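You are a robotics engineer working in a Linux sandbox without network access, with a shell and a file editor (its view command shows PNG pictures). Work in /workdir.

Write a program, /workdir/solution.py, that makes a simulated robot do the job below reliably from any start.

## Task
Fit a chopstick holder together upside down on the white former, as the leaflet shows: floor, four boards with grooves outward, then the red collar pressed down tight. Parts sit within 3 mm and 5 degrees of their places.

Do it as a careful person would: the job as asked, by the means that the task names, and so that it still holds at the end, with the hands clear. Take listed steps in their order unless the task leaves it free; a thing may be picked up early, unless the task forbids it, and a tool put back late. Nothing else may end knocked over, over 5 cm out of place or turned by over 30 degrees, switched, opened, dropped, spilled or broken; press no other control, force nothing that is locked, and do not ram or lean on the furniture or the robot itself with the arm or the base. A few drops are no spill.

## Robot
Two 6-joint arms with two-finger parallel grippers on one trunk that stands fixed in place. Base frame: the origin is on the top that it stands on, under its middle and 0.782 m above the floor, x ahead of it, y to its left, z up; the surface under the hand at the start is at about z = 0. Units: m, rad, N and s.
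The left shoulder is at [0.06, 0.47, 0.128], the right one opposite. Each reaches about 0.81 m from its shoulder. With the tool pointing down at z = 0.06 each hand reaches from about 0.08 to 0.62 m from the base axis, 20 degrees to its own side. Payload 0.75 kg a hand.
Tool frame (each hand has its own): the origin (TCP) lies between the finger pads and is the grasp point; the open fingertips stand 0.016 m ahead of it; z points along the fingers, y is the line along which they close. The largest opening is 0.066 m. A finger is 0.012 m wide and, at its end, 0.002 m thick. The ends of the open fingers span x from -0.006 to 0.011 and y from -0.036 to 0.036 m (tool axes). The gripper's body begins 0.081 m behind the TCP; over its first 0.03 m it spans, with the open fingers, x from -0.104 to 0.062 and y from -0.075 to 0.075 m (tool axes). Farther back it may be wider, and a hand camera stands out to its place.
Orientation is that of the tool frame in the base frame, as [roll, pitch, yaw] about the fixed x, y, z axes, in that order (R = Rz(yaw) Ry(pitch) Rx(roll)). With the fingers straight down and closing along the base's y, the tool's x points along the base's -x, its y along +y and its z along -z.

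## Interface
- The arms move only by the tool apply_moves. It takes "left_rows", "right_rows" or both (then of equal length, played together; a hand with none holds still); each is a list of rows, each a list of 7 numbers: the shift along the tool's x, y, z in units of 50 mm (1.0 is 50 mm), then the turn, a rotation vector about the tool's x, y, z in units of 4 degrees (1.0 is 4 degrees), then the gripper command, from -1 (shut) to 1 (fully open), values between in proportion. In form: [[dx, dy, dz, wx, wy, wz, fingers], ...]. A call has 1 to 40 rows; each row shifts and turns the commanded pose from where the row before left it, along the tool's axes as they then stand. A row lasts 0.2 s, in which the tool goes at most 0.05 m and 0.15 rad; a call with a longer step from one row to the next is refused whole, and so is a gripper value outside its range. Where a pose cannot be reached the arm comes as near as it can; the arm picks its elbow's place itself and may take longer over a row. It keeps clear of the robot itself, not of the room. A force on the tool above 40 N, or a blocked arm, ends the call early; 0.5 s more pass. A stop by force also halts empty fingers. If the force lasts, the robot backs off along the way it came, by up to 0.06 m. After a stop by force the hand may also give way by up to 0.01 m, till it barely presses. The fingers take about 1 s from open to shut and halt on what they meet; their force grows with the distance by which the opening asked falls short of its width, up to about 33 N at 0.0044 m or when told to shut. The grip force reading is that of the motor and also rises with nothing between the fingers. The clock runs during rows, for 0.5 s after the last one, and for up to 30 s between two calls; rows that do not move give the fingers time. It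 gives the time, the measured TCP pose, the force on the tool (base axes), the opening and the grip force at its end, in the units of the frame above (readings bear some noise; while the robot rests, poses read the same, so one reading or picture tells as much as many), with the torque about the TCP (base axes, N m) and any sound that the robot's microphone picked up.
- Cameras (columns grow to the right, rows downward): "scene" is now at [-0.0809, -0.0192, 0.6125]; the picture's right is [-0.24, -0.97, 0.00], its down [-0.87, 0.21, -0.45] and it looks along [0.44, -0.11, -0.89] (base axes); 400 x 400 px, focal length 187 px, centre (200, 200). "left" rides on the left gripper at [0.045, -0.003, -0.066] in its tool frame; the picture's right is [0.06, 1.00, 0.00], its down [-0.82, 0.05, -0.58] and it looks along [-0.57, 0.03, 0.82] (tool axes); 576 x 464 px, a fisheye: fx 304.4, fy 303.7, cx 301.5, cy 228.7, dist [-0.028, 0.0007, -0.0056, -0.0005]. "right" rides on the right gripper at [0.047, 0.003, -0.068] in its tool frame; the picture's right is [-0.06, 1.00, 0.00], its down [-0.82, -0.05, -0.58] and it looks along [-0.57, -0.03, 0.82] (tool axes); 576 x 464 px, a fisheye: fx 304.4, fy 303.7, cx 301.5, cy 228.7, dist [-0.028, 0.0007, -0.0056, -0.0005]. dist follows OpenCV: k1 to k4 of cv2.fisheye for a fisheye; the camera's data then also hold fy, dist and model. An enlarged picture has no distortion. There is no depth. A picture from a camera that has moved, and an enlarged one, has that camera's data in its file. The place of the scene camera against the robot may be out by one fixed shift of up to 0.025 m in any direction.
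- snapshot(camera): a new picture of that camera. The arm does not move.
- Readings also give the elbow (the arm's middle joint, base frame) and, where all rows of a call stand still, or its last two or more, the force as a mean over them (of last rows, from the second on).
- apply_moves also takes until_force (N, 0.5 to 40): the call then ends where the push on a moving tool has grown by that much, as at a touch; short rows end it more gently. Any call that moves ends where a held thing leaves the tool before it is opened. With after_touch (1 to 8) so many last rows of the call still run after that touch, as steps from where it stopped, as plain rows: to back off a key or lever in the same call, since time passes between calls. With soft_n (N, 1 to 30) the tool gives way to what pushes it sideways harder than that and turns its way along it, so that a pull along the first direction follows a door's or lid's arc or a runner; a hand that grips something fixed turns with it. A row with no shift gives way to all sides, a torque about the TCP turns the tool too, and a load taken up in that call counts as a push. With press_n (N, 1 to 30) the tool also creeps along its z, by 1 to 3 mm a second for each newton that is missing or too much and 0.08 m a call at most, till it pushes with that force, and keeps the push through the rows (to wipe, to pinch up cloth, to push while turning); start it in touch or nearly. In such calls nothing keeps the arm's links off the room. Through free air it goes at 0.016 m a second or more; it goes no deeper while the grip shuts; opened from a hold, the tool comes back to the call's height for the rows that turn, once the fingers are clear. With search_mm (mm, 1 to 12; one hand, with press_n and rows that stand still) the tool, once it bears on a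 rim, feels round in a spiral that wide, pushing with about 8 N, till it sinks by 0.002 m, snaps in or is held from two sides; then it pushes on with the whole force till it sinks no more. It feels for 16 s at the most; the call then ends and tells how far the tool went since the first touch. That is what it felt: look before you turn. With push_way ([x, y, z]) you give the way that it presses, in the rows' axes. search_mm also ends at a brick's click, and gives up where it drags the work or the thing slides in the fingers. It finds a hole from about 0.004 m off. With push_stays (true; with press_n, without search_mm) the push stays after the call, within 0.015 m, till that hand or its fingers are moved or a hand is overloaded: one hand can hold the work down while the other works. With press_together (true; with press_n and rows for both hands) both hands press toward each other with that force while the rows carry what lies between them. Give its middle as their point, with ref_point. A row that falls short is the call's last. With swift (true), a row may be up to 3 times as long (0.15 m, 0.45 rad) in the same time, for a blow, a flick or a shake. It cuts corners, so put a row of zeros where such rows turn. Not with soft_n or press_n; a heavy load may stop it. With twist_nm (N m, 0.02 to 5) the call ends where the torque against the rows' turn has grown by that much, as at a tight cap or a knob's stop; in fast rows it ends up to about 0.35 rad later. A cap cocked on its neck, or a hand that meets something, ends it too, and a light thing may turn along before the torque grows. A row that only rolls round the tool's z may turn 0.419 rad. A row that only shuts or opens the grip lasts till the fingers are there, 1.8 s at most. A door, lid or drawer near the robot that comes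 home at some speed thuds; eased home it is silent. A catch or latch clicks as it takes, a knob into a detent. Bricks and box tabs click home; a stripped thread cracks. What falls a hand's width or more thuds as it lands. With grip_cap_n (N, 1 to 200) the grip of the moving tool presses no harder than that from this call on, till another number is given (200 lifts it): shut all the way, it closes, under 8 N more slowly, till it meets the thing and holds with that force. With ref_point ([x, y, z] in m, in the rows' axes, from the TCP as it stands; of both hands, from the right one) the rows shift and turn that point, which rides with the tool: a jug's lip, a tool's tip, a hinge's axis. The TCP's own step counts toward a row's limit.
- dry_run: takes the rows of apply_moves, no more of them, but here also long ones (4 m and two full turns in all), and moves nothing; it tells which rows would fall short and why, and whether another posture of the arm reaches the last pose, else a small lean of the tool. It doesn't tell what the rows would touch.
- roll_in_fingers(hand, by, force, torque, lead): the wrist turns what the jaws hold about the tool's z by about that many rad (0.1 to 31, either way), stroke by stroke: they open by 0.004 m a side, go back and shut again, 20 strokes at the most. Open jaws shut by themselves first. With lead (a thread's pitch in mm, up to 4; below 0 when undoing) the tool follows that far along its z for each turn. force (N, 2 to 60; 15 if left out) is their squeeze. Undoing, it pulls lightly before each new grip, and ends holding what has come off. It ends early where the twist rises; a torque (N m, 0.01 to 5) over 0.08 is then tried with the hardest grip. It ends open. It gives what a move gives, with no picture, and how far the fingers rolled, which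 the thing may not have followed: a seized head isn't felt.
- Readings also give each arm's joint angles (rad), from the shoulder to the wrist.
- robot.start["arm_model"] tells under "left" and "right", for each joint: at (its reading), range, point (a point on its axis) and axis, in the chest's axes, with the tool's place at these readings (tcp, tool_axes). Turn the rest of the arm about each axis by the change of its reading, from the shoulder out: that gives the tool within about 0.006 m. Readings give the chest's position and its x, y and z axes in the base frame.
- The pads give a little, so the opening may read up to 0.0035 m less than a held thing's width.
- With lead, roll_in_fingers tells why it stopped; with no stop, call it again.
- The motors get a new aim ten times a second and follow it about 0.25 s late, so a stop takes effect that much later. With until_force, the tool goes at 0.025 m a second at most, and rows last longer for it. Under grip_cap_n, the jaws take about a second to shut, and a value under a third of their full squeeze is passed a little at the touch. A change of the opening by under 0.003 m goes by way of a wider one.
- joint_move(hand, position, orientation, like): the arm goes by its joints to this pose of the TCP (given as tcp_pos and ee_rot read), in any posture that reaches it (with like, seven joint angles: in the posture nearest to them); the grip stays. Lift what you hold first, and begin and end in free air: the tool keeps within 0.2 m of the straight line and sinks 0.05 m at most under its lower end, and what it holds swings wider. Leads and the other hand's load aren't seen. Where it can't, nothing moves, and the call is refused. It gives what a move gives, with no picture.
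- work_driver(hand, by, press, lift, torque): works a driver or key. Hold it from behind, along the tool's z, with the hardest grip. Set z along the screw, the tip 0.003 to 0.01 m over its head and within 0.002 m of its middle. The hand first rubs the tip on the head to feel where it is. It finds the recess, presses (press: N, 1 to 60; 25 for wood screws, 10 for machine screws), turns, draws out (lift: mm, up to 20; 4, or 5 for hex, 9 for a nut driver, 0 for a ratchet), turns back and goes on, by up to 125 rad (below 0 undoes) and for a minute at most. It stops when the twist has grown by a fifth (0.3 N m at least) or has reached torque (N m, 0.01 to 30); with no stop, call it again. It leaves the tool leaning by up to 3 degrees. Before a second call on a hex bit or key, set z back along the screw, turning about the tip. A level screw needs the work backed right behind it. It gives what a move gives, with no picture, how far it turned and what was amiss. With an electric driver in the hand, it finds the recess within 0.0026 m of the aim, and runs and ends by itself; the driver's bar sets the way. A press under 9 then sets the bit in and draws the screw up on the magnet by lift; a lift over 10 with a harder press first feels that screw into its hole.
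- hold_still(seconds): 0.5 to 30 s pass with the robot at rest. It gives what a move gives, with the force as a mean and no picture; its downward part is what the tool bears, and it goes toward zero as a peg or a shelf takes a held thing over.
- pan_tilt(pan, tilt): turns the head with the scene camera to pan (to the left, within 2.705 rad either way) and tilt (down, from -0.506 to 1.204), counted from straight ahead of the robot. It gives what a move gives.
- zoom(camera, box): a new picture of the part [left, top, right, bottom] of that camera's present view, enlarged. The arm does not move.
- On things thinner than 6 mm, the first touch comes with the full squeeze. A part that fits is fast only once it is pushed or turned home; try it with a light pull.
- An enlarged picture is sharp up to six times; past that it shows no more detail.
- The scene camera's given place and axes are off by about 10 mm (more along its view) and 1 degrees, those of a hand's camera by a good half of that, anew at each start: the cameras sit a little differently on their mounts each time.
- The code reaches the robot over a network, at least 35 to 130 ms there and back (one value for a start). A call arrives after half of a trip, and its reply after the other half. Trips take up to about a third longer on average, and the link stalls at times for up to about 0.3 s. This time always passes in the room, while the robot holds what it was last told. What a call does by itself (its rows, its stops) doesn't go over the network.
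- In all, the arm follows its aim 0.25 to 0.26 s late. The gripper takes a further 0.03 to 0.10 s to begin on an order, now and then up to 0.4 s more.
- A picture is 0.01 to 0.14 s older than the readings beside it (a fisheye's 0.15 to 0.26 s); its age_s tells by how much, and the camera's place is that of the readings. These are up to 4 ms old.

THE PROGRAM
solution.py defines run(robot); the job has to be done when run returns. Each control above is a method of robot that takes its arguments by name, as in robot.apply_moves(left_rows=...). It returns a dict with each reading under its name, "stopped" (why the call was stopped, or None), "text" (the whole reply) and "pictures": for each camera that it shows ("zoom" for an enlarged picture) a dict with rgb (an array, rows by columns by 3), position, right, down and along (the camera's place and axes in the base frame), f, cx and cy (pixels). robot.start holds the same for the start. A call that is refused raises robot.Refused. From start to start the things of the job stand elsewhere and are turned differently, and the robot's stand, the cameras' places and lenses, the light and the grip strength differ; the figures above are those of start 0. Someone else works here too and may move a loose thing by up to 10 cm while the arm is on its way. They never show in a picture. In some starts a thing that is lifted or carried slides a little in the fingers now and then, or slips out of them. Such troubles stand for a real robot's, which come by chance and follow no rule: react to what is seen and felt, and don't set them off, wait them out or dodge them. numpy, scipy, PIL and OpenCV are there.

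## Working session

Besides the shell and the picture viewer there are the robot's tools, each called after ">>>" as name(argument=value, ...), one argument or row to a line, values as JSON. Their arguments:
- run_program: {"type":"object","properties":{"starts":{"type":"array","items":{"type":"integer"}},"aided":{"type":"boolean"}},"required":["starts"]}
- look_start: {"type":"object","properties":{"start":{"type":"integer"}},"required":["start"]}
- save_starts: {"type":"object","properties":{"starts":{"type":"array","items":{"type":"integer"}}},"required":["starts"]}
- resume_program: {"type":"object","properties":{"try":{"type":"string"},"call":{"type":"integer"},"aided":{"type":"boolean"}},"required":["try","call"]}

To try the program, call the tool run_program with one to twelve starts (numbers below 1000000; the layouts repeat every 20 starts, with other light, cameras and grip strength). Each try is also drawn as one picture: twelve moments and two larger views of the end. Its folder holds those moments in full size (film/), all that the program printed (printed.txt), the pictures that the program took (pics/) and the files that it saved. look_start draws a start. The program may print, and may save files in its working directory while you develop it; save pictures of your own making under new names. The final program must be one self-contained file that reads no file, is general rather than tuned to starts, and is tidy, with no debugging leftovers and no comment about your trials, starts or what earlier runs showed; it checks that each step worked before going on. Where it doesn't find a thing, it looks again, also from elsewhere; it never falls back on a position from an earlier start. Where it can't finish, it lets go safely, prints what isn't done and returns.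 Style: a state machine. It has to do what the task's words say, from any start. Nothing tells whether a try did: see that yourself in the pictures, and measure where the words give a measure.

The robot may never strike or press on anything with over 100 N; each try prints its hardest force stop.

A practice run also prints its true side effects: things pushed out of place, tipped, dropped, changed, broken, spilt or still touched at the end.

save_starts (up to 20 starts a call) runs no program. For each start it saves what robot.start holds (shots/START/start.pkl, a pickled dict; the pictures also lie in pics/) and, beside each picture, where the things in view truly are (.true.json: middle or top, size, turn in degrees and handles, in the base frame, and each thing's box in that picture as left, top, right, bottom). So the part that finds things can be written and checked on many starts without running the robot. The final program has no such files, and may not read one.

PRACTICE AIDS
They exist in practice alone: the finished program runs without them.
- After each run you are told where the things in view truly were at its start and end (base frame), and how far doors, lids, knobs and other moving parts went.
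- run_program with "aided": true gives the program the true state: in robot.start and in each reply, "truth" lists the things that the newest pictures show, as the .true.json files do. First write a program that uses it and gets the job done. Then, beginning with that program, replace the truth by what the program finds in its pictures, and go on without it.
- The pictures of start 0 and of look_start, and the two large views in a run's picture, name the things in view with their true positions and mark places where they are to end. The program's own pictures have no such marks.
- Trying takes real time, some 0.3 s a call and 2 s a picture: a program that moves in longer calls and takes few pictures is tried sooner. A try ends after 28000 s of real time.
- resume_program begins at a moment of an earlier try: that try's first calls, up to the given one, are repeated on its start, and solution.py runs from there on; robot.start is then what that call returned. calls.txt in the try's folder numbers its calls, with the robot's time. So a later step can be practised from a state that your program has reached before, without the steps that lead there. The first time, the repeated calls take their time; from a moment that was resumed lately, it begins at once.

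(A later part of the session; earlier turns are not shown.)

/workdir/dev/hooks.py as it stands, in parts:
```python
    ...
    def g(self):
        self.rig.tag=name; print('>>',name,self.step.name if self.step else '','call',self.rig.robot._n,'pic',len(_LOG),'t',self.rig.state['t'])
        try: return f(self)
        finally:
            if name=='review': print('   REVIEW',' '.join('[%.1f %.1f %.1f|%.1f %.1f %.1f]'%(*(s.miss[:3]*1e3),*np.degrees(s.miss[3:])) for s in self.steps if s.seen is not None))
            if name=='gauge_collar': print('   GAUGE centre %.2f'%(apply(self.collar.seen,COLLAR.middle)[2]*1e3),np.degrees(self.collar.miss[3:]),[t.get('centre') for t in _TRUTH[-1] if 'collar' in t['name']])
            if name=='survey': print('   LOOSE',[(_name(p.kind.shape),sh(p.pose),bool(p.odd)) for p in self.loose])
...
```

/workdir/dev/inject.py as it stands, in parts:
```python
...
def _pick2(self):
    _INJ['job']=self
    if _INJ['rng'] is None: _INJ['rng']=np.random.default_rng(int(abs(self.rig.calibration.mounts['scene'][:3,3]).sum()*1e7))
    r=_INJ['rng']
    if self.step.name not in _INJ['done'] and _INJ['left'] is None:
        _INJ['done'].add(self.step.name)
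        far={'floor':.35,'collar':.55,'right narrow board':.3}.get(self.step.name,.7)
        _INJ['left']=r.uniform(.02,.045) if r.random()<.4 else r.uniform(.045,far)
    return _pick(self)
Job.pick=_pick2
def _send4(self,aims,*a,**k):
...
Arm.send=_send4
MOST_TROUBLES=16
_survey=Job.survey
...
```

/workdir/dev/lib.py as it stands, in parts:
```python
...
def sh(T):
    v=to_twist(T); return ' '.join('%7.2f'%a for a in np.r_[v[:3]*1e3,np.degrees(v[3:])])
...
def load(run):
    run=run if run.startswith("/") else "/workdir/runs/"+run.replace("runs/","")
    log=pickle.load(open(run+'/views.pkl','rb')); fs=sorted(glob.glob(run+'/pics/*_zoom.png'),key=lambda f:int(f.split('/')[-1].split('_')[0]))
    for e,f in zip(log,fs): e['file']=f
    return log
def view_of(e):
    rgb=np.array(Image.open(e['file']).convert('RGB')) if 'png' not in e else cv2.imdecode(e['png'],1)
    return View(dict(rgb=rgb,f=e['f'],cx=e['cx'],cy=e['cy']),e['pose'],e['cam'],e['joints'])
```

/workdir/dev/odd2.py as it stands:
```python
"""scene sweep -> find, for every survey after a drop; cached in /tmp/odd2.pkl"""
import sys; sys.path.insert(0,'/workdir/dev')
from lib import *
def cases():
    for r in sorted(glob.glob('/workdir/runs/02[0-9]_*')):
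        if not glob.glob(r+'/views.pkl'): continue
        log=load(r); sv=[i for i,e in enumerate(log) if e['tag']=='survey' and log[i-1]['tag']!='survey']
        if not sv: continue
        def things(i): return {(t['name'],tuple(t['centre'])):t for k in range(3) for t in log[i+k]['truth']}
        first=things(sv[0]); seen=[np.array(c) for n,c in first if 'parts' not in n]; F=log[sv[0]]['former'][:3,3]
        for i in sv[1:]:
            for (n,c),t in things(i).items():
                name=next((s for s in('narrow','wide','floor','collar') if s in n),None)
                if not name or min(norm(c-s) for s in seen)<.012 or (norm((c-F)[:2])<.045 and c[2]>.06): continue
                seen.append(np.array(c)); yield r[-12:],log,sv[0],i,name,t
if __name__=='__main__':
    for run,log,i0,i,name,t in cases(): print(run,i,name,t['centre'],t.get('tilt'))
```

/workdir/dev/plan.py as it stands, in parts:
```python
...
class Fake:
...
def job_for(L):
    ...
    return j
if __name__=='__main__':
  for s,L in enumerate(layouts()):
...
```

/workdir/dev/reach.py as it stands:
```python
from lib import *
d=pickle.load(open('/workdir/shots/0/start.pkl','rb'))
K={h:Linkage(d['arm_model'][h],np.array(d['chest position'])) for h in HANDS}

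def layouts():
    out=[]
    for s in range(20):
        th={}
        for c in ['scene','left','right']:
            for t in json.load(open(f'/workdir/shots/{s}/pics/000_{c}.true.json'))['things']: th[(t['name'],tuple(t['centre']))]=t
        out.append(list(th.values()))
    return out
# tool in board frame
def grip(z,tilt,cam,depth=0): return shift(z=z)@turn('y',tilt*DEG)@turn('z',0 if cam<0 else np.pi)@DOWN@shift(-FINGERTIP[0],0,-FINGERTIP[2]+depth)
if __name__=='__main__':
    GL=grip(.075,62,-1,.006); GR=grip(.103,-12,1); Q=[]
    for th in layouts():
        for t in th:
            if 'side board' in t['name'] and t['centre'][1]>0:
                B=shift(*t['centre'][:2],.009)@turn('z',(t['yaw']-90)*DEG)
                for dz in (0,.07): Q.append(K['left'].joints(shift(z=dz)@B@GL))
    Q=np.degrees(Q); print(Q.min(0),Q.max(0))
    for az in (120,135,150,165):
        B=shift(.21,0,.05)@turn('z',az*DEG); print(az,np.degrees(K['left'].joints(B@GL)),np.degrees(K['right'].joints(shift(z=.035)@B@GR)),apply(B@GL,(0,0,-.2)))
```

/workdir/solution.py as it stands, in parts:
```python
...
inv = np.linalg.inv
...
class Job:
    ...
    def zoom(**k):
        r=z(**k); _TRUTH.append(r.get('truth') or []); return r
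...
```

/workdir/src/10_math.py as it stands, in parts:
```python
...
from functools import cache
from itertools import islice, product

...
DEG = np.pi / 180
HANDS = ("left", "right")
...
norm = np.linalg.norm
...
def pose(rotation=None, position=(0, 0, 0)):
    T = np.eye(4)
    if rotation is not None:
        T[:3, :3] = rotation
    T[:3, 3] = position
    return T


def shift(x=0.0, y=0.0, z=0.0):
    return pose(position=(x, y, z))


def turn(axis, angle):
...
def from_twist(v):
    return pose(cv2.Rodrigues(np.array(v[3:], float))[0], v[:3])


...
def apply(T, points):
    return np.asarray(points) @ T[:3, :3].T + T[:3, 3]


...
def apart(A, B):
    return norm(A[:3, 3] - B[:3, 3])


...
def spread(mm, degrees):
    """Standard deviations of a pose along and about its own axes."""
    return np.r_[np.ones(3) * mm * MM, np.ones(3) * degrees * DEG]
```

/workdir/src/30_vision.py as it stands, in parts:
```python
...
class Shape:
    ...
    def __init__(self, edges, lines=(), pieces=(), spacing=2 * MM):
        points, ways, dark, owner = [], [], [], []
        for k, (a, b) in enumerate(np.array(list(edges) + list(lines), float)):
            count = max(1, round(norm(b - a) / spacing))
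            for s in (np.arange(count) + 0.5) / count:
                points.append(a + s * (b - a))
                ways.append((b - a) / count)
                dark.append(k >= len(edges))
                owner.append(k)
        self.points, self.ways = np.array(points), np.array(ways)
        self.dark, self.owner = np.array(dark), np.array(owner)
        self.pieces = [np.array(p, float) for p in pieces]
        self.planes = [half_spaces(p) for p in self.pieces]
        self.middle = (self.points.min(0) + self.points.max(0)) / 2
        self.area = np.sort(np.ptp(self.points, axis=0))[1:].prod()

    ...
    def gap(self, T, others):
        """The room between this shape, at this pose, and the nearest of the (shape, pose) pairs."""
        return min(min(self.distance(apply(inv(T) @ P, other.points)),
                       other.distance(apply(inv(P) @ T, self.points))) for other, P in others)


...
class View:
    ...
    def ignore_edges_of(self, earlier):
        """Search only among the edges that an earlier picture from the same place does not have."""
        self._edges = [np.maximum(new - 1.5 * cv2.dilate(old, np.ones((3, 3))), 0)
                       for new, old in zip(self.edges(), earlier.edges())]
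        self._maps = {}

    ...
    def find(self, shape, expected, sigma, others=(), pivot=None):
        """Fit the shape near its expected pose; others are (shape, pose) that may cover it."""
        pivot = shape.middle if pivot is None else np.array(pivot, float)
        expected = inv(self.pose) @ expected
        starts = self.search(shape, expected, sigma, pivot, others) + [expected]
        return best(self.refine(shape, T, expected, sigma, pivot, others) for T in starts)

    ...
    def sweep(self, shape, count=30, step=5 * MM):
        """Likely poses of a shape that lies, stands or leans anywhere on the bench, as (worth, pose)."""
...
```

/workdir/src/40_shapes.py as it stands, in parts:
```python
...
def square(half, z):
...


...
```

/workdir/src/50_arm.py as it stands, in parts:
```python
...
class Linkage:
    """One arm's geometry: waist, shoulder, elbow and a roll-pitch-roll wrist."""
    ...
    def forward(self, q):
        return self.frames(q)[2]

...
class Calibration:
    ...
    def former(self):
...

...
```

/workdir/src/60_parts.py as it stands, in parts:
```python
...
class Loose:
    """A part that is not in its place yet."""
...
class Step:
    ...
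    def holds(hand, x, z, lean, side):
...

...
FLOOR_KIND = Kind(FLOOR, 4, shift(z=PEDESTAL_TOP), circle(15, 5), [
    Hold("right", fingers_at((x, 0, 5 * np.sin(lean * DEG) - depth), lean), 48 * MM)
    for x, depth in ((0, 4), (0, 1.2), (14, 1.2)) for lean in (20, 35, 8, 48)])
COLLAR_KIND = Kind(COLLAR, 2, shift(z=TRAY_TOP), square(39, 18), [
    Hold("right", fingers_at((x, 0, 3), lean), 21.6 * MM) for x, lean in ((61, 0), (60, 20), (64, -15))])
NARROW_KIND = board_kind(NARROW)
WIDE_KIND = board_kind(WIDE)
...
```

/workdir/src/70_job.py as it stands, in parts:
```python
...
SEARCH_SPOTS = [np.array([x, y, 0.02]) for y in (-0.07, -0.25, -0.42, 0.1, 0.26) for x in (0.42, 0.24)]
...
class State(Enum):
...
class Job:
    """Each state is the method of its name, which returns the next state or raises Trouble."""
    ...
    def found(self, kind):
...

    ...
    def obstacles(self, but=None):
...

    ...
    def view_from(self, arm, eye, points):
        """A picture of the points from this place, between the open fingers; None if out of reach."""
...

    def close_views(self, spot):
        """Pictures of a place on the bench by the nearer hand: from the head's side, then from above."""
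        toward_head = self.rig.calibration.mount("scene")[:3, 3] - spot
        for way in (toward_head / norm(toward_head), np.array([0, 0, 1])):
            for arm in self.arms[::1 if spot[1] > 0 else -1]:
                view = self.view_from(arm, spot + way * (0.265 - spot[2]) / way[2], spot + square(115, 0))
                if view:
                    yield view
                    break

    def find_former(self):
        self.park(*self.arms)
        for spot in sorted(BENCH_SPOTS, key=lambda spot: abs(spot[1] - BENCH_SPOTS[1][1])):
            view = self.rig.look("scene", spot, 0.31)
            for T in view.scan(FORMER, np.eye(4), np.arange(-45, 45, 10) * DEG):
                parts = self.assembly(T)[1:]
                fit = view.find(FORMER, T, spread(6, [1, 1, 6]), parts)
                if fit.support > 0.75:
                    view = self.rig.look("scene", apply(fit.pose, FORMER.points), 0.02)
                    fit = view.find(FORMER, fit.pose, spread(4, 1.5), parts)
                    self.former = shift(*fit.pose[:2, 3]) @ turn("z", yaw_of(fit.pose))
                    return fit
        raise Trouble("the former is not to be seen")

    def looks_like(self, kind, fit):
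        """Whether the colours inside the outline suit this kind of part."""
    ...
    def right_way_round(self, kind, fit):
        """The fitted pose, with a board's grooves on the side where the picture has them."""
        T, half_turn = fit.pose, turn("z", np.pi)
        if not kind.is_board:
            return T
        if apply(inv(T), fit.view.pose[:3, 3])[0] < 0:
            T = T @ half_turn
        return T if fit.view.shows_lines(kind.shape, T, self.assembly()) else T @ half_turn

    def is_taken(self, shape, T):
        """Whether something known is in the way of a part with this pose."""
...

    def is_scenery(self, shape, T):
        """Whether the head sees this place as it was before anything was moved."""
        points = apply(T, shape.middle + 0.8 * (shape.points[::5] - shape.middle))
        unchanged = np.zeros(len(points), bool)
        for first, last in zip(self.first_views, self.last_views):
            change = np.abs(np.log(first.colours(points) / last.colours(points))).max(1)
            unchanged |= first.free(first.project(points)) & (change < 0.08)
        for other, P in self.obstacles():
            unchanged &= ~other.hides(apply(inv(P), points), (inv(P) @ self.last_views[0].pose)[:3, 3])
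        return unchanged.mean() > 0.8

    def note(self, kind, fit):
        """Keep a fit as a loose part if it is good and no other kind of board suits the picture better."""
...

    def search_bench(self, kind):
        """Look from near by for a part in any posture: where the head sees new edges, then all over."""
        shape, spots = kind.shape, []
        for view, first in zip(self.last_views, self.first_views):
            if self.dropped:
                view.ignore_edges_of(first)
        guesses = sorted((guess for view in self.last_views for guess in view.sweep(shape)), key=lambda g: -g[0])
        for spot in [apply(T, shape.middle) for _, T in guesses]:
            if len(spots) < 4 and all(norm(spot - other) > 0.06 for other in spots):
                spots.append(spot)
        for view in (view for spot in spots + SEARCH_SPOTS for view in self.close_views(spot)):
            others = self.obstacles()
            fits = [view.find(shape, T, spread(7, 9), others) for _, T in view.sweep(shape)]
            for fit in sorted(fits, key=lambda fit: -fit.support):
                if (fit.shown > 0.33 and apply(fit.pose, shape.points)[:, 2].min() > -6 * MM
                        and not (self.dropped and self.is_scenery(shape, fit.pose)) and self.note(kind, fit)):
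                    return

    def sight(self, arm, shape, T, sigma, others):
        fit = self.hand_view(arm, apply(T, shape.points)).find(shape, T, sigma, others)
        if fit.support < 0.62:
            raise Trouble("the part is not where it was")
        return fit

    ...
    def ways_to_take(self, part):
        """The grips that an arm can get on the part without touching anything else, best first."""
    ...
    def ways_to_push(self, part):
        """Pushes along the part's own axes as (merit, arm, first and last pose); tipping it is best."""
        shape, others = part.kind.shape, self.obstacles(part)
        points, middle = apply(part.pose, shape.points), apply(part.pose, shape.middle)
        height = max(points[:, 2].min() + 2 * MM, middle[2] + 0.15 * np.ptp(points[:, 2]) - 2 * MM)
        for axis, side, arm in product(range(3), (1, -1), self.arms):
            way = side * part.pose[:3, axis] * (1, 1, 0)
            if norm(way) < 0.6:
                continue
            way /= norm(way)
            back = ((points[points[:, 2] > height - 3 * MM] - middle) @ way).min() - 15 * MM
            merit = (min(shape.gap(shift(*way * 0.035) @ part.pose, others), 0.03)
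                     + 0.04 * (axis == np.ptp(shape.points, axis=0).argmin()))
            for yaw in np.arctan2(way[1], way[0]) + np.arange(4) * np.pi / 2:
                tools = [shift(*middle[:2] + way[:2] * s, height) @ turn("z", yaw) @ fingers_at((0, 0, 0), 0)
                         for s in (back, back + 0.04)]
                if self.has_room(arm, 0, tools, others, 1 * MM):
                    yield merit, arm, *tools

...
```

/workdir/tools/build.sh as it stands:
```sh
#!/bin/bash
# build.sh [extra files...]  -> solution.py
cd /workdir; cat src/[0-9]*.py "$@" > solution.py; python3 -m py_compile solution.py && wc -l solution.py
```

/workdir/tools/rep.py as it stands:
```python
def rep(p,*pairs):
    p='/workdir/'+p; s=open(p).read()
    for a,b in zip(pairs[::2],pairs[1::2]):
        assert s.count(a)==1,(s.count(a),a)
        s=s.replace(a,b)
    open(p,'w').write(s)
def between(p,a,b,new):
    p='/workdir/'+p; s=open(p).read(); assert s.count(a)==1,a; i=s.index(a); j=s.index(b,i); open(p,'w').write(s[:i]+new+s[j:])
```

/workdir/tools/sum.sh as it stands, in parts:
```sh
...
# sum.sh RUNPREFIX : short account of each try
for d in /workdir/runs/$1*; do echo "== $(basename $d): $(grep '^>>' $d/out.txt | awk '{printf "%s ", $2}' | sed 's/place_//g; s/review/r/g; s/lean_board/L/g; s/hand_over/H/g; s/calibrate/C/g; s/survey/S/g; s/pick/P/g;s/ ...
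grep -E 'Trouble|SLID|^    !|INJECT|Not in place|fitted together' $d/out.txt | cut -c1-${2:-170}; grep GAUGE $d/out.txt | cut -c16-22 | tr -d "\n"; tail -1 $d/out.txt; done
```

View /tmp/m.png

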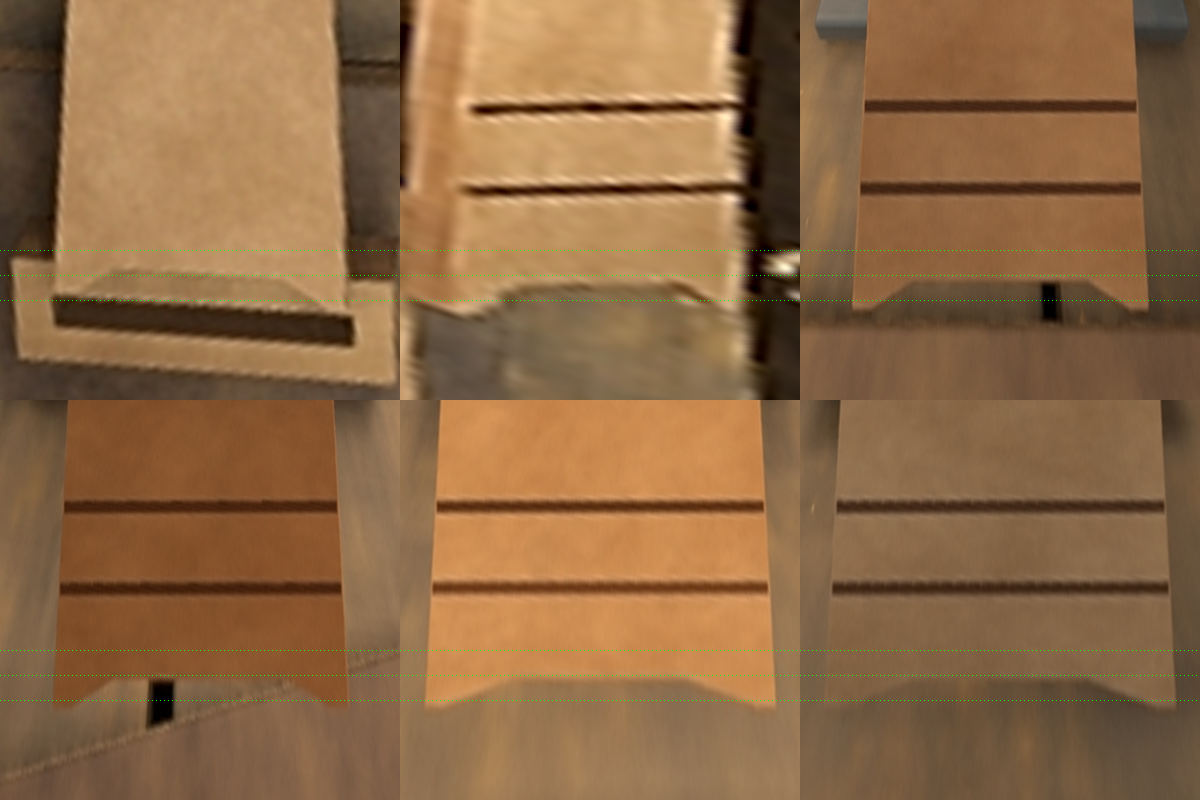

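```bash
cd /workdir; grep -l -E "left the tool|leaves the tool|has left|thud" runs/0[01]*/{out,printed}.txt 2>/dev/null; grep -B7 -A3 -m1 "Trouble" runs/019_start111/out.txt | cut -c1-230; for d in runs/01[6-9]*; do grep -H -E "^>>|SLID" $d/out.txt | grep -B1 SLID | grep -v '^--' | sed 's/runs\///; s/\/out.txt//; s/call.*//; s/tips.*//' | cut -c1-100; done | paste - - | sed 's/\t[^ ]* */ /' | cut -c1-140
```

```text
runs/010_start0/out.txt
runs/019_start111/out.txt
    . pic 32 right NARROW sup 0.92 d [1.8 -2.1 0.2 | -0.2 -0.5 0.0]
    ~ settle right 0.7 -> 0.7 in 0 call 86
    . pic 33 right NARROW sup 0.89 d [-0.2 -0.2 -0.4 | 0.0 -0.0 0.0]
    ~ settle right 0.5 -> 0.5 in 0 call 88
    . pic 34 right NARROW sup 0.80 d [-0.1 0.1 0.2 | -0.0 0.0 0.0]
    # grip right 47.7 F 28.8 moved [-0.3 0.9 0.5 | -0.1 -0.1 -0.0] call 90
    ! call 91 right at [395.3 -322.5 166.0 | -6.6 173.7 0.5] ["right joints allow a turn about the tool's z of: [2.618, -3.316]", 'stopped in row 7 (right hand): the held thing left the tool; the commanded pose is now the measured
Trouble in PICK: stopped in row 7 (right hand): the held thing left the tool; the commanded pose is now the measured one
>> recover right narrow board call 91 pic 35 t 139.9
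    # grip left 65.9 F 0.0 moved [0.0 0.0 0.0 | -0.0 0.0 -0.0] call 92
    # grip right 65.7 F 0.0 moved [-0.1 -0.0 -0.6 | 0.1 -0.1 0.0] call 95
016_start2:>> hand_over left narrow board  SLID NARROW pic 46 [-0.01  0.03  4.24] [ 0.14 -0.09  0.07] 
016_start7:>> place_floor floor  SLID FLOOR pic 30 [-0.08  0.11  3.28] [ 0.58 -1.88 -0.95] 
016_start7:>> hand_over left narrow board  SLID NARROW pic 52 [-0.7   1.39 -2.33] [-0.31 -0.24 -0.05] 
016_start7:>> hand_over near wide board  SLID WIDE pic 63 [-0.01  0.12  4.79] [ 0.25 -0.13 -0.02] 
016_start7:>> place_board near wide board  SLID WIDE pic 68 [ 0.07 -0.05  6.82] [-0.    0.43 -0.08] 
016_start7:>> pick far wide board  SLID WIDE pic 77 [-0.61 -0.24  2.85] [-1.34  0.05 -0.09] 
016_start7:>> place_board far wide board  SLID WIDE pic 83 [0.03 0.   6.85] [-0.    0.53 -0.05] 
016_start7:   SLID WIDE pic 88 [ 0.29 -0.02 -9.54] [ 0.2  -1.84 -0.32]  SLID WIDE pic 89 [ 0.14  0.01 -6.08] [-0.2  -1.52 -0.19] 
016_start7:   SLID WIDE pic 90 [-0.28  0.   -8.82] [-0.5  -1.64 -0.01]  recover far wide board 
016_start7:   SLID WIDE pic 91 [-0.04  0.1   4.61] [ 1.44 -0.34  0.16]  place_collar collar 
016_start7:   SLID COLLAR pic 108 [ 0.97 -0.28 -0.67] [ 2.08 11.2  -0.36]  place_collar collar 
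016_start7:   SLID COLLAR pic 113 [ 0.39  0.07 -0.22] [-0.68  4.46 -0.09]  place_collar collar 
016_start7:   SLID COLLAR pic 130 [-0.42 -0.69  0.23] [-0.12 -4.58  0.25]  pick right narrow board 
018_start19:   SLID NARROW pic 38 [ 0.21  0.46 19.69] [-0.34 -0.41  0.98]  place_board near wide board 
018_start19:   SLID WIDE pic 69 [-0.09 -0.07  2.92] [-0.06  0.26  0.01]  pick far wide board 
018_start19:   SLID WIDE pic 78 [-1.74 -1.26  1.42] [-0.16  0.72 -0.06]  pick right narrow board 
018_start5:   SLID NARROW pic 33 [-0.05 -0.51  3.05] [ 0.17  0.51 -0.35]  place_board right narrow board 
018_start5:   SLID NARROW pic 34 [-0.17  0.07  5.72] [ 0.13  0.01 -0.  ]  place_board near wide board 
019_start104:   SLID WIDE pic 68 [-0.4  -0.13  5.77] [-0.3   0.51 -0.15]  pick far wide board 
019_start104:   SLID WIDE pic 78 [-1.35 -0.78  8.96] [-1.01  0.37  0.68]  pick floor 
019_start106:   SLID FLOOR pic 28 [-2.28 -1.03  0.09] [ 0.11 -0.43 -2.53]  pick floor 
019_start109:   SLID FLOOR pic 26 [ 0.49  0.61 -3.25] [-0.56 -0.04  0.39]  hand_over left narrow board 
019_start110:   SLID NARROW pic 50 [-0.04 -0.07  6.63] [-0.29 -0.14  0.13]  SLID NARROW pic 54 [ 0.19  0.06 -2.7 ] [ 0.1   0.01 -0.05] 
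019_start110:>> hand_over near wide board  SLID WIDE pic 66 [-0.03  0.06  6.89] [ 0.33 -0.12 -0.4 ] 
019_start110:>> place_board far wide board  SLID WIDE pic 87 [-0.28  0.04  4.54] [ 0.    0.46 -0.07] 
019_start111:>> hand_over left narrow board  SLID NARROW pic 65 [-0.07 -0.    5.79] [ 0.03 -0.11  0.04] 
019_start111:>> hand_over far wide board  SLID WIDE pic 99 [0.05 0.17 8.03] [ 0.11 -0.18 -0.24] 
019_start115:>> pick left narrow board  SLID NARROW pic 43 [ 0.7   0.79 -2.34] [0.24 0.96 0.2 ] 
019_start115:>> pick near wide board  SLID WIDE pic 59 [0.83 2.13 1.13] [-0.05 -1.13 -0.05] grep: runs/017_start2/out.txt: No such file or directory
```

```bash
cd /workdir; sed -n 88,93p runs/019_start111/calls.txt | cut -c1-420; python3 - <<'E'
import sys; sys.path.insert(0,'/workdir/dev')
from lib import *
d=pickle.load(open('/workdir/shots/0/start.pkl','rb')); K={h:Linkage(d['arm_model'][h],np.array(d['chest position'])) for h in HANDS}
for r in sorted(glob.glob('/workdir/runs/01[89]_*')):
    M=pickle.load(open(r+'/moves.pkl','rb'))
    for a,m in zip(M,M[1:]):
        if m['tag']=='pick' and m['hand']=='right' and a['tag']=='pick' and len(a['aims'])==0 and .04<a['opening']<.06 and K['right'].forward(m['q0'])[2,3]>.08:
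            A,B=K['right'].forward(m['q0']),K['right'].forward(m['q1'])
            print(r[-12:],m['call'],'rise',(B-A)[:3,3]*1e3,'F before',a['force'],'after',m['force'],'open %.1f %.1f'%(a['opening']*1e3,m['opening']*1e3))
E
grep -n -B6 -A1 -m1 "left the tool" runs/010_start0/out.txt | cut -c1-200
```

```text
88 135.5 s zoom
89 137.7 s apply_moves
90 139.9 s apply_moves
91 141.1 s apply_moves
92 141.8 s joint_move
93 144.2 s apply_moves
/018_start19 86 rise [ 0.4   0.3  41.99] F before [0.6, 0.3, -0.2] after [1.0, 0.1, -2.4] open 47.9 45.9
s/018_start3 78 rise [-0.4 -0.2 43.9] F before [2.4, 1.3, 8.3] after [0.7, 0.4, -3.2] open 47.8 47.8
s/018_start5 80 rise [-0.4   0.1  45.11] F before [0.6, 0.1, 0.7] after [0.7, -0.4, -3.4] open 47.5 47.5
s/018_start8 85 rise [-0.4 -1.6 44.3] F before [-0.1, 0.0, 4.2] after [-0.2, 0.5, -3.1] open 47.8 47.8
019_start104 108 rise [-0.6   0.4  45.31] F before [3.8, 1.9, 1.0] after [0.8, 0.5, -2.4] open 47.6 47.6
019_start106 102 rise [-0.2  1.2 46.2] F before [1.8, 1.3, 6.9] after [0.6, 0.0, -1.3] open 47.8 47.8
019_start109 96 rise [-0.1 -0.1 44.4] F before [1.6, 1.3, 6.7] after [1.5, -0.4, -2.5] open 47.6 47.6
019_start110 106 rise [-1.1   1.2  43.89] F before [0.6, -0.9, 6.3] after [-0.1, -0.1, -2.9] open 47.7 47.7
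019_start111 131 rise [-0.4 -0.6 44.9] F before [0.2, -0.2, 4.0] after [0.0, 0.3, -2.9] open 47.7 47.7
019_start113 100 rise [-0.2 -0.2 44.8] F before [0.4, 1.0, 2.0] after [1.7, 1.1, -1.2] open 47.8 47.8
019_start114 108 rise [-0.21 -1.3  45.59] F before [-2.2, -1.6, 2.9] after [-0.6, -0.1, -2.5] open 47.5 47.5
019_start115 94 rise [ 0.2  -0.2  48.09] F before [-0.4, 0.3, 4.9] after [-0.2, 0.3, -3.1] open 48.0 48.0
80-    ~ settle right 1.7 -> 0.5 in 2 call 84
81-    . pic 35 right NARROW sup 0.86 d [-0.0 0.4 0.4 | 0.1 0.1 -0.0]
82-    ~ settle right 1.8 -> 0.7 in 6 call 92
83-    . pic 36 right NARROW sup 0.84 d [0.3 0.1 -0.1 | 0.0 -0.0 -0.0]
84-before grip [-0.6 0.2 -1.3 | -0.2 -0.2 -0.3]
85-    # grip right 46.5 F 33.0 moved [-0.1 -0.3 0.1 | 0.0 -0.0 -0.2] call 94
86:    ! call 95 right stopped in row 8 (right hand): the held thing left the tool; the commanded pose is now the measured one ['stopped in row 8 (right hand): the held thing left the tool; the comman
87-under
```

```bash
cd /workdir; python3 - <<'E'
import sys; sys.path.insert(0,'/workdir/dev')
from lib import *
d=pickle.load(open('/workdir/shots/0/start.pkl','rb')); K=Linkage(d['arm_model']['right'],np.array(d['chest position']))
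m=next(m for m in pickle.load(open('/workdir/runs/019_start111/moves.pkl','rb')) if m['call']==90)
A=K.forward(m['a1']); P=K.forward(m['q1']); print(sh(inv(P)@A),m['force'])
up=A[:3,:3].T@(0,0,1)
open('/workdir/solution.py','w').write(f'''
def run(robot):
    def show(r):
        z=robot.zoom(camera="scene",box=[200,110,300,210])
        print(r["right_tcp_pos"],r["right_ft_force"],r["right_opening"],r["right_grasp_force"],r["stopped"],[(t["name"][:6],t["centre"],t.get("tilt")) for t in z["truth"] if t["centre"][1]<-.25 and ("narrow" in t["name"] or "parts" in t["name"])])
    show(robot.start)
    for k in range(9):
        show(robot.apply_moves(right_rows=[{(up*.15).tolist()}+[0,0,0,-1]]))
''')
E
```

```text
  -0.90    0.33   -2.21   -0.11   -0.28    0.07 [0.5, 0.1, 5.1]
```

>>> resume_program(
  try="019_start111",
  call=90,
  aided=true,
)

```text
start 111: the program ran to its end; ended at 147 s after 19 calls; force stops 0; side effects: none; picture: runs/022_start111/film.png
truly, at the start (base frame, m): narrow side board middle [0.265, 0.116, 0.068], turned -88.0 degrees; narrow side board middle [0.4, -0.321, 0.068], turned -86.0 degrees; wide side board middle [0.425, 0.122, 0.068], turned -88.0 degrees; wide side board middle [0.345, 0.119, 0.068], turned -88.0 degrees; floor piece middle [0.295, 0.022, 0.028], turned -88.0 degrees; clamping collar middle [0.315, -0.34, 0.018], turned 95.0 degrees; gluing former middle [0.325, -0.15, 0.06], turned -90.0 degrees; rough wooden holder middle [0.37, 0.29, 0.032], turned -162.0 degrees; rough wooden holder middle [0.285, 0.27, 0.032], turned -160.0 degrees; rough wooden holder middle [0.455, 0.315, 0.032], turned -157.0 degrees; parts board middle [0.343, 0.074, 0.014], turned -88.0 degrees; rough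 wooden holder middle [0.58, 0.25, 0.059], turned -62.0 degrees; holder leaflet middle [0.601, -0.11, 0.133], turned -90.0 degrees; rough wooden holder middle [0.35, 0.44, 0.032], turned -110.0 degrees; wood chip middle [0.54, 0.394, 0.004], turned 108.0 degrees; parts board middle [0.319, -0.362, 0.014], turned -86.0 degrees
truly, at the end (base frame, m): narrow side board middle [0.265, 0.116, 0.068], turned -88.0 degrees; narrow side board middle [0.402, -0.322, 0.068], turned -86.0 degrees; wide side board middle [0.425, 0.122, 0.068], turned -88.0 degrees; wide side board middle [0.345, 0.119, 0.068], turned -88.0 degrees; floor piece middle [0.325, -0.15, 0.116], turned -91.0 degrees; clamping collar middle [0.315, -0.34, 0.018], turned 95.0 degrees; rough wooden holder middle [0.525, -0.381, 0.059], turned -82.0 degrees; parts board middle [0.319, -0.362, 0.014], turned -86.0 degrees; rough wooden holder middle [0.35, 0.44, 0.032], turned -110.0 degrees; gluing former middle [0.325, -0.15, 0.06], turned -90.0 degrees; rough wooden holder middle [0.285, 0.27, 0.032], turned -160.0 degrees; rough wooden holder middle [0.37, 0.29, 0.032], turned -162.0 degrees; hand brush middle [0.32, 0.63, 0.039], turned -82.0 degrees; mounted sanding disc middle [0.535, -0.522, 0.05], turned -4.0 degrees; sanding pad middle [0.535, -0.533, 0.049], turned to -0.0 degrees (shut 0.0, open 360.0); rough wooden holder middle [0.455, 0.315, 0.032], turned -157.0 degrees
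truly, parts that move: grinder switch slides from 0 (shut) to 12 (open) mm: -0 at the start, -0 to -0 on the way, -0 at the end; sanding pad turns from 0 (shut) to 360 (open) degrees: -0 at the start, -0 to -0 on the way, -0 at the end
[0.4, -0.3165, 0.166] [0.4, -0.7, 0.7] 0.0 23.0 stopped in row 7 (right hand): the held thing left the tool; the commanded pose is now the measured one [('narrow', [0.402, -0.322, 0.068], 0), ('parts ', [0.319, -0.362, 0.014], 0)]
[0.3983, -0.3172, 0.1676] [-1.2, -0.9, -2.6] 0.0 22.2 None [('narrow', [0.402, -0.322, 0.068], 0), ('parts ', [0.319, -0.362, 0.014], 0)]
[0.3989, -0.3168, 0.1735] [0.1, -0.3, -2.2] 0.0 23.1 None [('narrow', [0.402, -0.322, 0.068], 0), ('parts ', [0.319, -0.362, 0.014], 0)]
[0.399, -0.3167, 0.1794] [0.2, 0.2, -2.8] 0.0 23.0 None [('narrow', [0.402, -0.322, 0.068], 0), ('parts ', [0.319, -0.362, 0.014], 0)]
[0.3995, -0.3165, 0.1871] [-0.5, -0.2, -2.4] 0.0 23.3 None [('narrow', [0.402, -0.322, 0.068], 0), ('parts ', [0.319, -0.362, 0.014], 0)]
[0.3996, -0.3167, 0.195] [0.4, -0.1, -2.7] 0.0 22.6 None [('narrow', [0.402, -0.322, 0.068], 0), ('parts ', [0.319, -0.362, 0.014], 0)]
[0.3992, -0.3168, 0.2023] [1.4, 0.0, -3.0] 0.0 22.2 None [('narrow', [0.402, -0.322, 0.068], 0), ('parts ', [0.319, -0.362, 0.014], 0)]
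[0.399, -0.317, 0.2105] [1.5, 0.6, -2.8] 0.0 22.9 None [('narrow', [0.402, -0.322, 0.068], 0), ('parts ', [0.319, -0.362, 0.014], 0)]
[0.3994, -0.3167, 0.218] [0.7, 0.8, -2.3] 0.0 22.9 None [('narrow', [0.402, -0.322, 0.068], 0), ('parts ', [0.319, -0.362, 0.014], 0)]
[0.3996, -0.3165, 0.2262] [1.0, -0.5, -2.9] 0.0 22.5 None [('narrow', [0.402, -0.322, 0.068], 0), ('parts ', [0.319, -0.362, 0.014], 0)]
```

>>> resume_program(
  try="019_start111",
  call=89,
  aided=true,
)

```text
start 111: the program ran to its end; ended at 145 s after 19 calls; force stops 0; side effects: holder narrow is still touched; picture: runs/023_start111/film.png
truly, at the start (base frame, m): narrow side board middle [0.265, 0.116, 0.068], turned -88.0 degrees; narrow side board middle [0.4, -0.321, 0.068], turned -86.0 degrees; wide side board middle [0.425, 0.122, 0.068], turned -88.0 degrees; wide side board middle [0.345, 0.119, 0.068], turned -88.0 degrees; floor piece middle [0.295, 0.022, 0.028], turned -88.0 degrees; clamping collar middle [0.315, -0.34, 0.018], turned 95.0 degrees; gluing former middle [0.325, -0.15, 0.06], turned -90.0 degrees; rough wooden holder middle [0.37, 0.29, 0.032], turned -162.0 degrees; rough wooden holder middle [0.285, 0.27, 0.032], turned -160.0 degrees; rough wooden holder middle [0.455, 0.315, 0.032], turned -157.0 degrees; parts board middle [0.343, 0.074, 0.014], turned -88.0 degrees; rough wooden holder middle [0.58, 0.25, 0.059], turned -62.0 degrees; holder leaflet middle [0.601, -0.11, 0.133], turned -90.0 degrees; rough wooden holder middle [0.35, 0.44, 0.032], turned -110.0 degrees; wood chip middle [0.54, 0.394, 0.004], turned 108.0 degrees; parts board middle [0.319, -0.362, 0.014], turned -86.0 degrees
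truly, at the end (base frame, m): narrow side board middle [0.265, 0.116, 0.068], turned -88.0 degrees; narrow side board middle [0.399, -0.322, 0.114], turned -86.0 degrees; wide side board middle [0.425, 0.122, 0.068], turned -88.0 degrees; wide side board middle [0.345, 0.119, 0.068], turned -88.0 degrees; floor piece middle [0.325, -0.15, 0.116], turned -91.0 degrees; clamping collar middle [0.315, -0.34, 0.018], turned 95.0 degrees; rough wooden holder middle [0.525, -0.381, 0.059], turned -82.0 degrees; parts board middle [0.319, -0.362, 0.014], turned -86.0 degrees; gluing former middle [0.325, -0.15, 0.06], turned -90.0 degrees; rough wooden holder middle [0.35, 0.44, 0.032], turned -110.0 degrees; rough wooden holder middle [0.285, 0.27, 0.032], turned -160.0 degrees; mounted sanding disc middle [0.535, -0.522, 0.05], turned -4.0 degrees; sanding pad middle [0.535, -0.533, 0.049], turned to -0.0 degrees (shut 0.0, open 360.0); rough wooden holder middle [0.37, 0.29, 0.032], turned -162.0 degrees; hand brush middle [0.32, 0.63, 0.039], turned -82.0 degrees; grinder switch middle [0.448, -0.596, 0.068], slid to -0.0 (shut 0.0, open 0.012)
truly, parts that move: grinder switch slides from 0 (shut) to 12 (open) mm: -0 at the start, -0 to -0 on the way, -0 at the end; sanding pad turns from 0 (shut) to 360 (open) degrees: -0 at the start, -0 to -0 on the way, -0 at the end
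[0.3983, -0.3175, 0.12] [0.2, -0.1, 5.5] 0.0477 29.1 None [('narrow', [0.4, -0.321, 0.068], 0), ('parts ', [0.319, -0.362, 0.014], 0)]
[0.3962, -0.3183, 0.1206] [-2.4, -1.1, -2.7] 0.0477 29.4 None [('narrow', [0.399, -0.322, 0.069], 2), ('parts ', [0.319, -0.362, 0.014], 0)]
[0.3962, -0.3182, 0.1255] [-0.2, -0.6, -2.1] 0.0477 28.9 None [('narrow', [0.399, -0.322, 0.074], 2), ('parts ', [0.319, -0.362, 0.014], 0)]
[0.3956, -0.3182, 0.1307] [1.4, 1.3, -2.6] 0.0483 0.0 None [('narrow', [0.398, -0.322, 0.068], 3), ('parts ', [0.319, -0.362, 0.014], 0)]
[0.3952, -0.3185, 0.1382] [0.5, 0.4, -2.1] 0.0468 25.9 None [('narrow', [0.398, -0.322, 0.075], 3), ('parts ', [0.319, -0.362, 0.014], 0)]
[0.3962, -0.3181, 0.1448] [1.0, 0.5, -1.3] 0.0468 25.5 None [('narrow', [0.399, -0.322, 0.082], 3), ('parts ', [0.319, -0.362, 0.014], 0)]
[0.3963, -0.318, 0.1532] [-0.5, -0.3, -3.0] 0.0468 25.5 None [('narrow', [0.399, -0.322, 0.09], 3), ('parts ', [0.319, -0.362, 0.014], 0)]
[0.3967, -0.318, 0.1609] [0.7, -1.1, -3.2] 0.0468 26.3 None [('narrow', [0.399, -0.321, 0.098], 3), ('parts ', [0.319, -0.362, 0.014], 0)]
[0.3965, -0.318, 0.1687] [0.7, -0.3, -1.4] 0.0468 25.5 None [('narrow', [0.399, -0.322, 0.106], 3), ('parts ', [0.319, -0.362, 0.014], 0)]
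[0.3963, -0.3182, 0.1763] [0.2, 0.4, -2.1] 0.0468 25.8 None [('narrow', [0.399, -0.322, 0.114], 3), ('parts ', [0.319, -0.362, 0.014], 0)]
```

```bash
cd /workdir
cat > /tmp/rank.py <<'E'
import sys; sys.path.insert(0,'/workdir/dev')
from odd2 import *
from plan import Fake
KIND=dict(narrow=NARROW_KIND,wide=WIDE_KIND,floor=FLOOR_KIND,collar=COLLAR_KIND)
for n,(run,log,i0,i,name,t) in enumerate(cases()):
    if n in (6,8,9,13,14): continue
    kind=KIND[name]; shape=kind.shape; j=Job(Fake()); j.former=log[i]['former']
    j.first_views=[view_of(log[i0+k]) for k in range(3)]; j.last_views=[view_of(log[i+k]) for k in range(3)]
    t0=time.time(); G=[]
    for v,f in zip(j.last_views,j.first_views): v.ignore_edges_of(f); G+=[(w,T,v) for w,T in v.sweep(shape)]
    G.sort(key=lambda g:-g[0]); R=[]
    for w,T,v in G[:60]:
        f=v.find(shape,T,spread(6,9),j.obstacles())
        if f.shown>.3 and f.support>.55: R.append((w*f.support**2,w,f.support,'S' if j.is_scenery(shape,f.pose) else '','' if j.looks_like(kind,f) else 'X',1e3*norm(apply(f.pose,shape.middle)-t['centre'])))
    print(run,i,name,'%.0fs'%(time.time()-t0),' '.join('%d/%.2f%s%s:%d'%r[1:] for r in sorted(R,reverse=True)[:8]))
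E
python3 /tmp/rank.py
```

```text
020_start200 30 floor 10s 2913/0.83:5 2916/0.82:5 2883/0.82:5 2937/0.81:4 2693/0.83:4 2700/0.82:4 2731/0.81:22 2605/0.83:4
020_start200 62 narrow 19s 3601/0.97:7 3337/0.97:4 2637/0.94:10 3644/0.76:53 3461/0.78:14 3279/0.76:26 3325/0.75:7 2661/0.83:37
020_start201 32 floor 11s 2610/0.81:1 2610/0.81:1 2594/0.79:1 2579/0.79:0 2051/0.78:4 2026/0.77:2 2530/0.68:16 2458/0.68:24
020_start212 29 floor 11s 2979/0.86:15 2989/0.85:15 2984/0.85:15 2977/0.85:15 2778/0.75:6 2756/0.75:7 2610/0.75:13 2474/0.75:11
020_start212 46 narrow 21s 1933/0.89:18 1913/0.88:4 2122/0.81:52 2105/0.78:18 2040/0.79:40 2088/0.77:263 2224/0.74:22 1833/0.82:82
021_start200 32 floor 10s 2495/0.78:7 2484/0.78:10 2539/0.76:5 2445/0.76:6 2023/0.72X:8 2076/0.70:23 2056/0.69:23 2056/0.68:25
021_start201 33 floor 11s 2360/0.75:15 2363/0.74:11 2291/0.75:11 2264/0.72:7 2283/0.72:10 2271/0.72:4 2409/0.70:12 2268/0.72:10
021_start201 317 floor 11s 2160/0.78:26 2098/0.78:25 2119/0.77:29 2124/0.74:8 2144/0.74:4 2107/0.73:14 2090/0.73:14 2050/0.72:34
021_start214 106 narrow 22s 2352/0.85:13 2399/0.82:38 2059/0.88:18 2073/0.84:18 2104/0.83:23 2205/0.78:30 2045/0.81SX:45 2072/0.78X:63
021_start217 35 floor 11s 2429/0.75:9 2433/0.74:6 2413/0.73:6 2377/0.73:7 2403/0.73:6 2379/0.73:7 2407/0.72:6 2296/0.72:8
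```

```bash
cd /workdir; python3 - <<'E'
import sys; sys.path.insert(0,'tools')
from rep import *
between('src/70_job.py','    def close_views(self, spot):','    def find_former(self):','''    def close_view(self, spot, way):
        """A picture of a place on the bench from this direction, by the nearer hand that can take it."""
        eye = spot + way * (0.265 - spot[2]) / way[2]
        views = (self.view_from(arm, eye, spot + square(115, 0)) for arm in self.arms[::1 if spot[1] > 0 else -1])
        return next(filter(None, views), None)

''')
between('src/70_job.py','    def search_bench(self, kind):','    def sight(self,','''    def likely_fits(self, kind, views):
        """Where these pictures may show such a part, in any posture, likeliest first."""
        shape, rated = kind.shape, []
        guesses = [(worth, T, view) for view in views for worth, T in view.sweep(shape)]
        for worth, T, view in sorted(guesses, key=lambda guess: -guess[0])[:50]:
            fit = view.find(shape, T, spread(6, 9), self.obstacles())
            if (fit.shown > 0.3 and fit.support > 0.6 and self.looks_like(kind, fit)
                    and not self.is_taken(shape, fit.pose) and not self.is_scenery(shape, fit.pose)):
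                rated.append((worth * fit.support ** 2, fit))
        return [fit for _, fit in sorted(rated, key=lambda entry: -entry[0])]

    def confirm(self, kind, fits):
        """Note the part if a second picture, from another side, agrees with the first on one of these fits."""
        shape, first, others = kind.shape, fits[0].view, self.obstacles()
        spot, face = apply(fits[0].pose, shape.middle), fits[0].pose[:3, shape.thin_axis]
        toward_first = (first.pose[:3, 3] - spot) / norm(first.pose[:3, 3] - spot)
        face = face * np.sign(face @ toward_first)
        ways = [way / norm(way) for way in np.array([[0, 0, 2], [-1, 0, 2], [0, 1, 2], [0, -1, 2], [1, 0, 2]])]
        ways = sorted((way for way in ways if way @ toward_first < np.cos(17 * DEG)), key=lambda way: -way @ face)
        for view in islice(filter(None, (self.close_view(spot, way) for way in ways)), 2):
            seconds = [view.find(shape, fit.pose, spread(9, 8), others) for fit in fits[:8]]
            for fit in sorted(seconds, key=lambda fit: -fit.support):
                again = first.find(shape, fit.pose, spread(2.5, 1), others)
                if min(fit.shown, again.shown) > 0.25 and again.support > 0.62 and self.note(kind, fit):
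                    return True
        return False

    def search_bench(self, kind):
        """Look for a part in any posture: where the head sees new edges, then from above all over."""
        for view, first in zip(self.last_views, self.first_views):
            if self.dropped:
                view.ignore_edges_of(first)
        from_above = filter(None, (self.close_view(spot, np.array([0, 0, 1])) for spot in SEARCH_SPOTS))
        for views in chain([self.last_views], ([view] for view in from_above)):
            fits = self.likely_fits(kind, views)
            for _ in views:
                middles = [apply(fit.pose, kind.shape.middle) for fit in fits]
                near = [fit for fit, middle in zip(fits, middles) if norm(middle - middles[0]) < 0.05]
                if near and self.confirm(kind, near):
                    return
                fits = [fit for fit in fits if fit not in near]

''')
rep('src/70_job.py',
'''        """The fitted pose, with a board's grooves on the side where the picture has them."""
        T, half_turn = fit.pose, turn("z", np.pi)
        if not kind.is_board:
            return T
''','''        """The fitted pose with its z up or, for a board, the grooves on the side where the picture has them."""
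        T, half_turn = fit.pose, turn("z", np.pi)
        if not kind.is_board:
            return T if T[2, 2] > 0 else T @ shift(z=2 * kind.shape.middle[2]) @ turn("x", np.pi)
''',
'''        """Whether the head sees this place as it was before anything was moved."""''',
'''        """Whether something was dropped, but the head sees this place as it was at first."""''',
'''        return unchanged.mean() > 0.8''','''        return self.dropped and unchanged.mean() > 0.8''',
'(axis == np.ptp(shape.points, axis=0).argmin())','(axis == shape.thin_axis)')
rep('src/30_vision.py','''        self.area = ''','''        self.thin_axis = np.ptp(self.points, axis=0).argmin()
        self.area = ''')
rep('src/10_math.py','import islice, product','import chain, islice, product')
E
cat > dev/feas.py <<'E'
"""how often a dropped part can be gripped (synthetic poses)"""
from plan import *
rng=np.random.default_rng(0)
def state(L,k):
    j=job_for(L)
    if j.former is None: return None,None
    uniq=[]
    for p in j.loose:
        if all(apart(p.pose,q.pose)>.01 for q in uniq): uniq.append(p)
    j.loose=uniq
    for step in j.steps[:k+1]:
        ps=sorted(j.found(step.kind),key=lambda p:(p.pose[1,3]>-.1,p.pose[0,3]))
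        if not ps: return None,None
        p=ps[0]; j.loose.remove(p)
        if step is not j.steps[k]: step.seen=step.seat
    return j,p
def sample(j,p,mode):
    shape=p.kind.shape; a=p.pose[:3,3]*(1,1,0); F=j.former[:3,3]
    for _ in range(200):
        if mode=='near': c=a+np.r_[rng.normal(size=2)*.045,0]
        else:
            mid=np.array([.21,0,0]) if p.kind.is_board and a[1]>0 else (a+F)/2; s=rng.random()*2
            c=(a+(mid-a)*s if s<1 else mid+(F-mid)*(s-1))+np.r_[rng.normal(size=2)*(.06 if p.kind.is_board else .025),0]
        R=turn('z',rng.random()*6.283)@(turn('y',rng.choice([-1,1])*np.pi/2) if p.kind.is_board else np.eye(4))
        R=from_twist(np.r_[0,0,0,rng.normal(size=2)*.08,0])@R
        T=shift(*c)@R@shift(*-shape.middle); T=shift(z=.006-apply(T,shape.points)[:,2].min())@T
        if shape.gap(T,j.obstacles())>-.003: return T
if __name__=='__main__':
  Ls=layouts()
  for k in eval(sys.argv[1]):
    for mode in ('near','way'):
        res=[]; t0=time.time()
        for L in Ls*int(sys.argv[2]):
            j,p=state(L,k)
            if j is None: continue
            T=sample(j,p,mode)
            if T is None: continue
            q=Loose(p.kind,T,True); j.loose.append(q)
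            w=next(j.ways_to_take(q),None)
            res.append('%s%d'%(w[0].hand[0],p.kind.holds.index(w[0])) if w else 'P' if next(j.ways_to_push(q),None) else 'X')
        print(k,mode,'%d/%d'%(sum(r not in 'PX' for r in res),len(res)),' '.join(res),'%.0fs'%(time.time()-t0),flush=True)
E
cd dev; python3 feas.py "range(6)" 2
```

```text
0 near 32/32 r4 r9 r0 r0 r4 r4 r2 r0 r1 r4 r1 r0 r2 r1 r0 r8 r0 r4 r1 r0 r0 r4 r4 r0 r0 r0 r4 r0 r6 r4 r2 r0 2s
0 way 32/32 r8 r0 r0 r0 r0 r2 r0 r0 r0 r1 r2 r2 r4 r2 r1 r0 r0 r6 r4 r0 r4 r2 r0 r0 r0 r0 r0 r4 r0 r0 r0 r0 2s
1 near 29/32 P r42 r28 r28 r28 P r31 r29 r29 r36 r28 r31 r36 r31 r28 r31 r28 r30 r29 r39 r28 P r31 r29 r29 r30 r28 r30 r28 r38 r29 r29 8s
1 way 28/32 r28 r29 r28 P r33 r38 r36 r29 r34 r29 r57 r28 r28 r29 r36 r29 r28 P r28 r28 r29 r30 r29 P r28 P r29 r29 r28 r31 r30 r28 16s
2 near 29/32 r28 l8 l9 P l4 l4 l5 r28 l6 l5 r30 l5 l5 l4 P l5 r33 l4 l5 l6 l4 l7 r30 l9 l9 l4 l8 P l4 l4 l6 l4 17s
2 way 29/32 r31 l6 r39 l9 l8 l9 P l5 l7 l4 l9 r29 P r38 l5 l4 l15 l8 l5 l15 l7 r42 l8 l5 l6 l14 l8 P r28 l14 l9 r30 28s
3 near 25/32 l4 P l6 l5 X l8 l4 l9 l4 l8 l14 X r57 l14 l5 l15 l5 X l5 l7 l4 P l5 l9 l7 l4 l5 l9 r43 X P l5 11s
3 way 27/32 r29 l4 P r33 l5 P P l7 r29 l8 P l5 l5 l4 l4 l7 l4 l14 l5 l6 l5 P l9 l7 l15 r38 l5 l5 l5 l7 l8 l5 77s
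4 near 28/32 P l5 l5 l4 l6 l14 l4 l15 l5 P l5 l4 r31 l4 l7 P r29 l6 l4 r42 l7 l4 l4 l4 l5 l4 l5 l4 P l4 l4 r33 15s
4 way 29/32 l4 r39 l4 l5 l9 l8 l5 l5 l15 l4 l5 l4 l4 P l4 l9 l6 l5 l6 P l5 X l5 l5 l7 l4 l5 l5 l7 l4 l8 l4 32s
5 near 32/32 r0 r0 r0 r0 r0 r0 r0 r0 r0 r0 r0 r0 r0 r2 r0 r0 r0 r0 r1 r0 r0 r0 r0 r0 r0 r0 r0 r0 r1 r0 r0 r0 1s
5 way 32/32 r0 r0 r0 r0 r0 r0 r0 r0 r0 r0 r0 r0 r0 r0 r0 r0 r0 r0 r0 r0 r0 r0 r0 r0 r0 r0 r0 r0 r0 r0 r0 r0 1s
```

```bash
cd /workdir; python3 - <<'E'
import sys; sys.path.insert(0,'tools')
from rep import *
s=open('dev/inject.py').read(); s=s[:s.index('MOST_TROUBLES=16')]+'''MOST_TROUBLES=60
_recover=Job.recover
def _recover2(self):
    n=self.step.name if self.step else 'end'; _INJ[n]=_INJ.get(n,0)+1
    return State.FINISH if _INJ[n]>6 else _recover(self)
Job.recover=_recover2
_survey=Job.survey
def _survey2(self):
    try: return _survey(self)
    except Trouble as t:
        print('Trouble (dev stop)',t)
        if t.weight>1: return State.FINISH
        raise
Job.survey=_survey2
'''
s=s.replace("else r.uniform(.045,far)\n","else r.uniform(.045,far)\n        if r.random()<.3: _INJ['left']=None\n")
open('dev/inject.py','w').write(s)
E
bash tools/build.sh dev/hooks.py dev/inject.py
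```

```text
1942 solution.py
```

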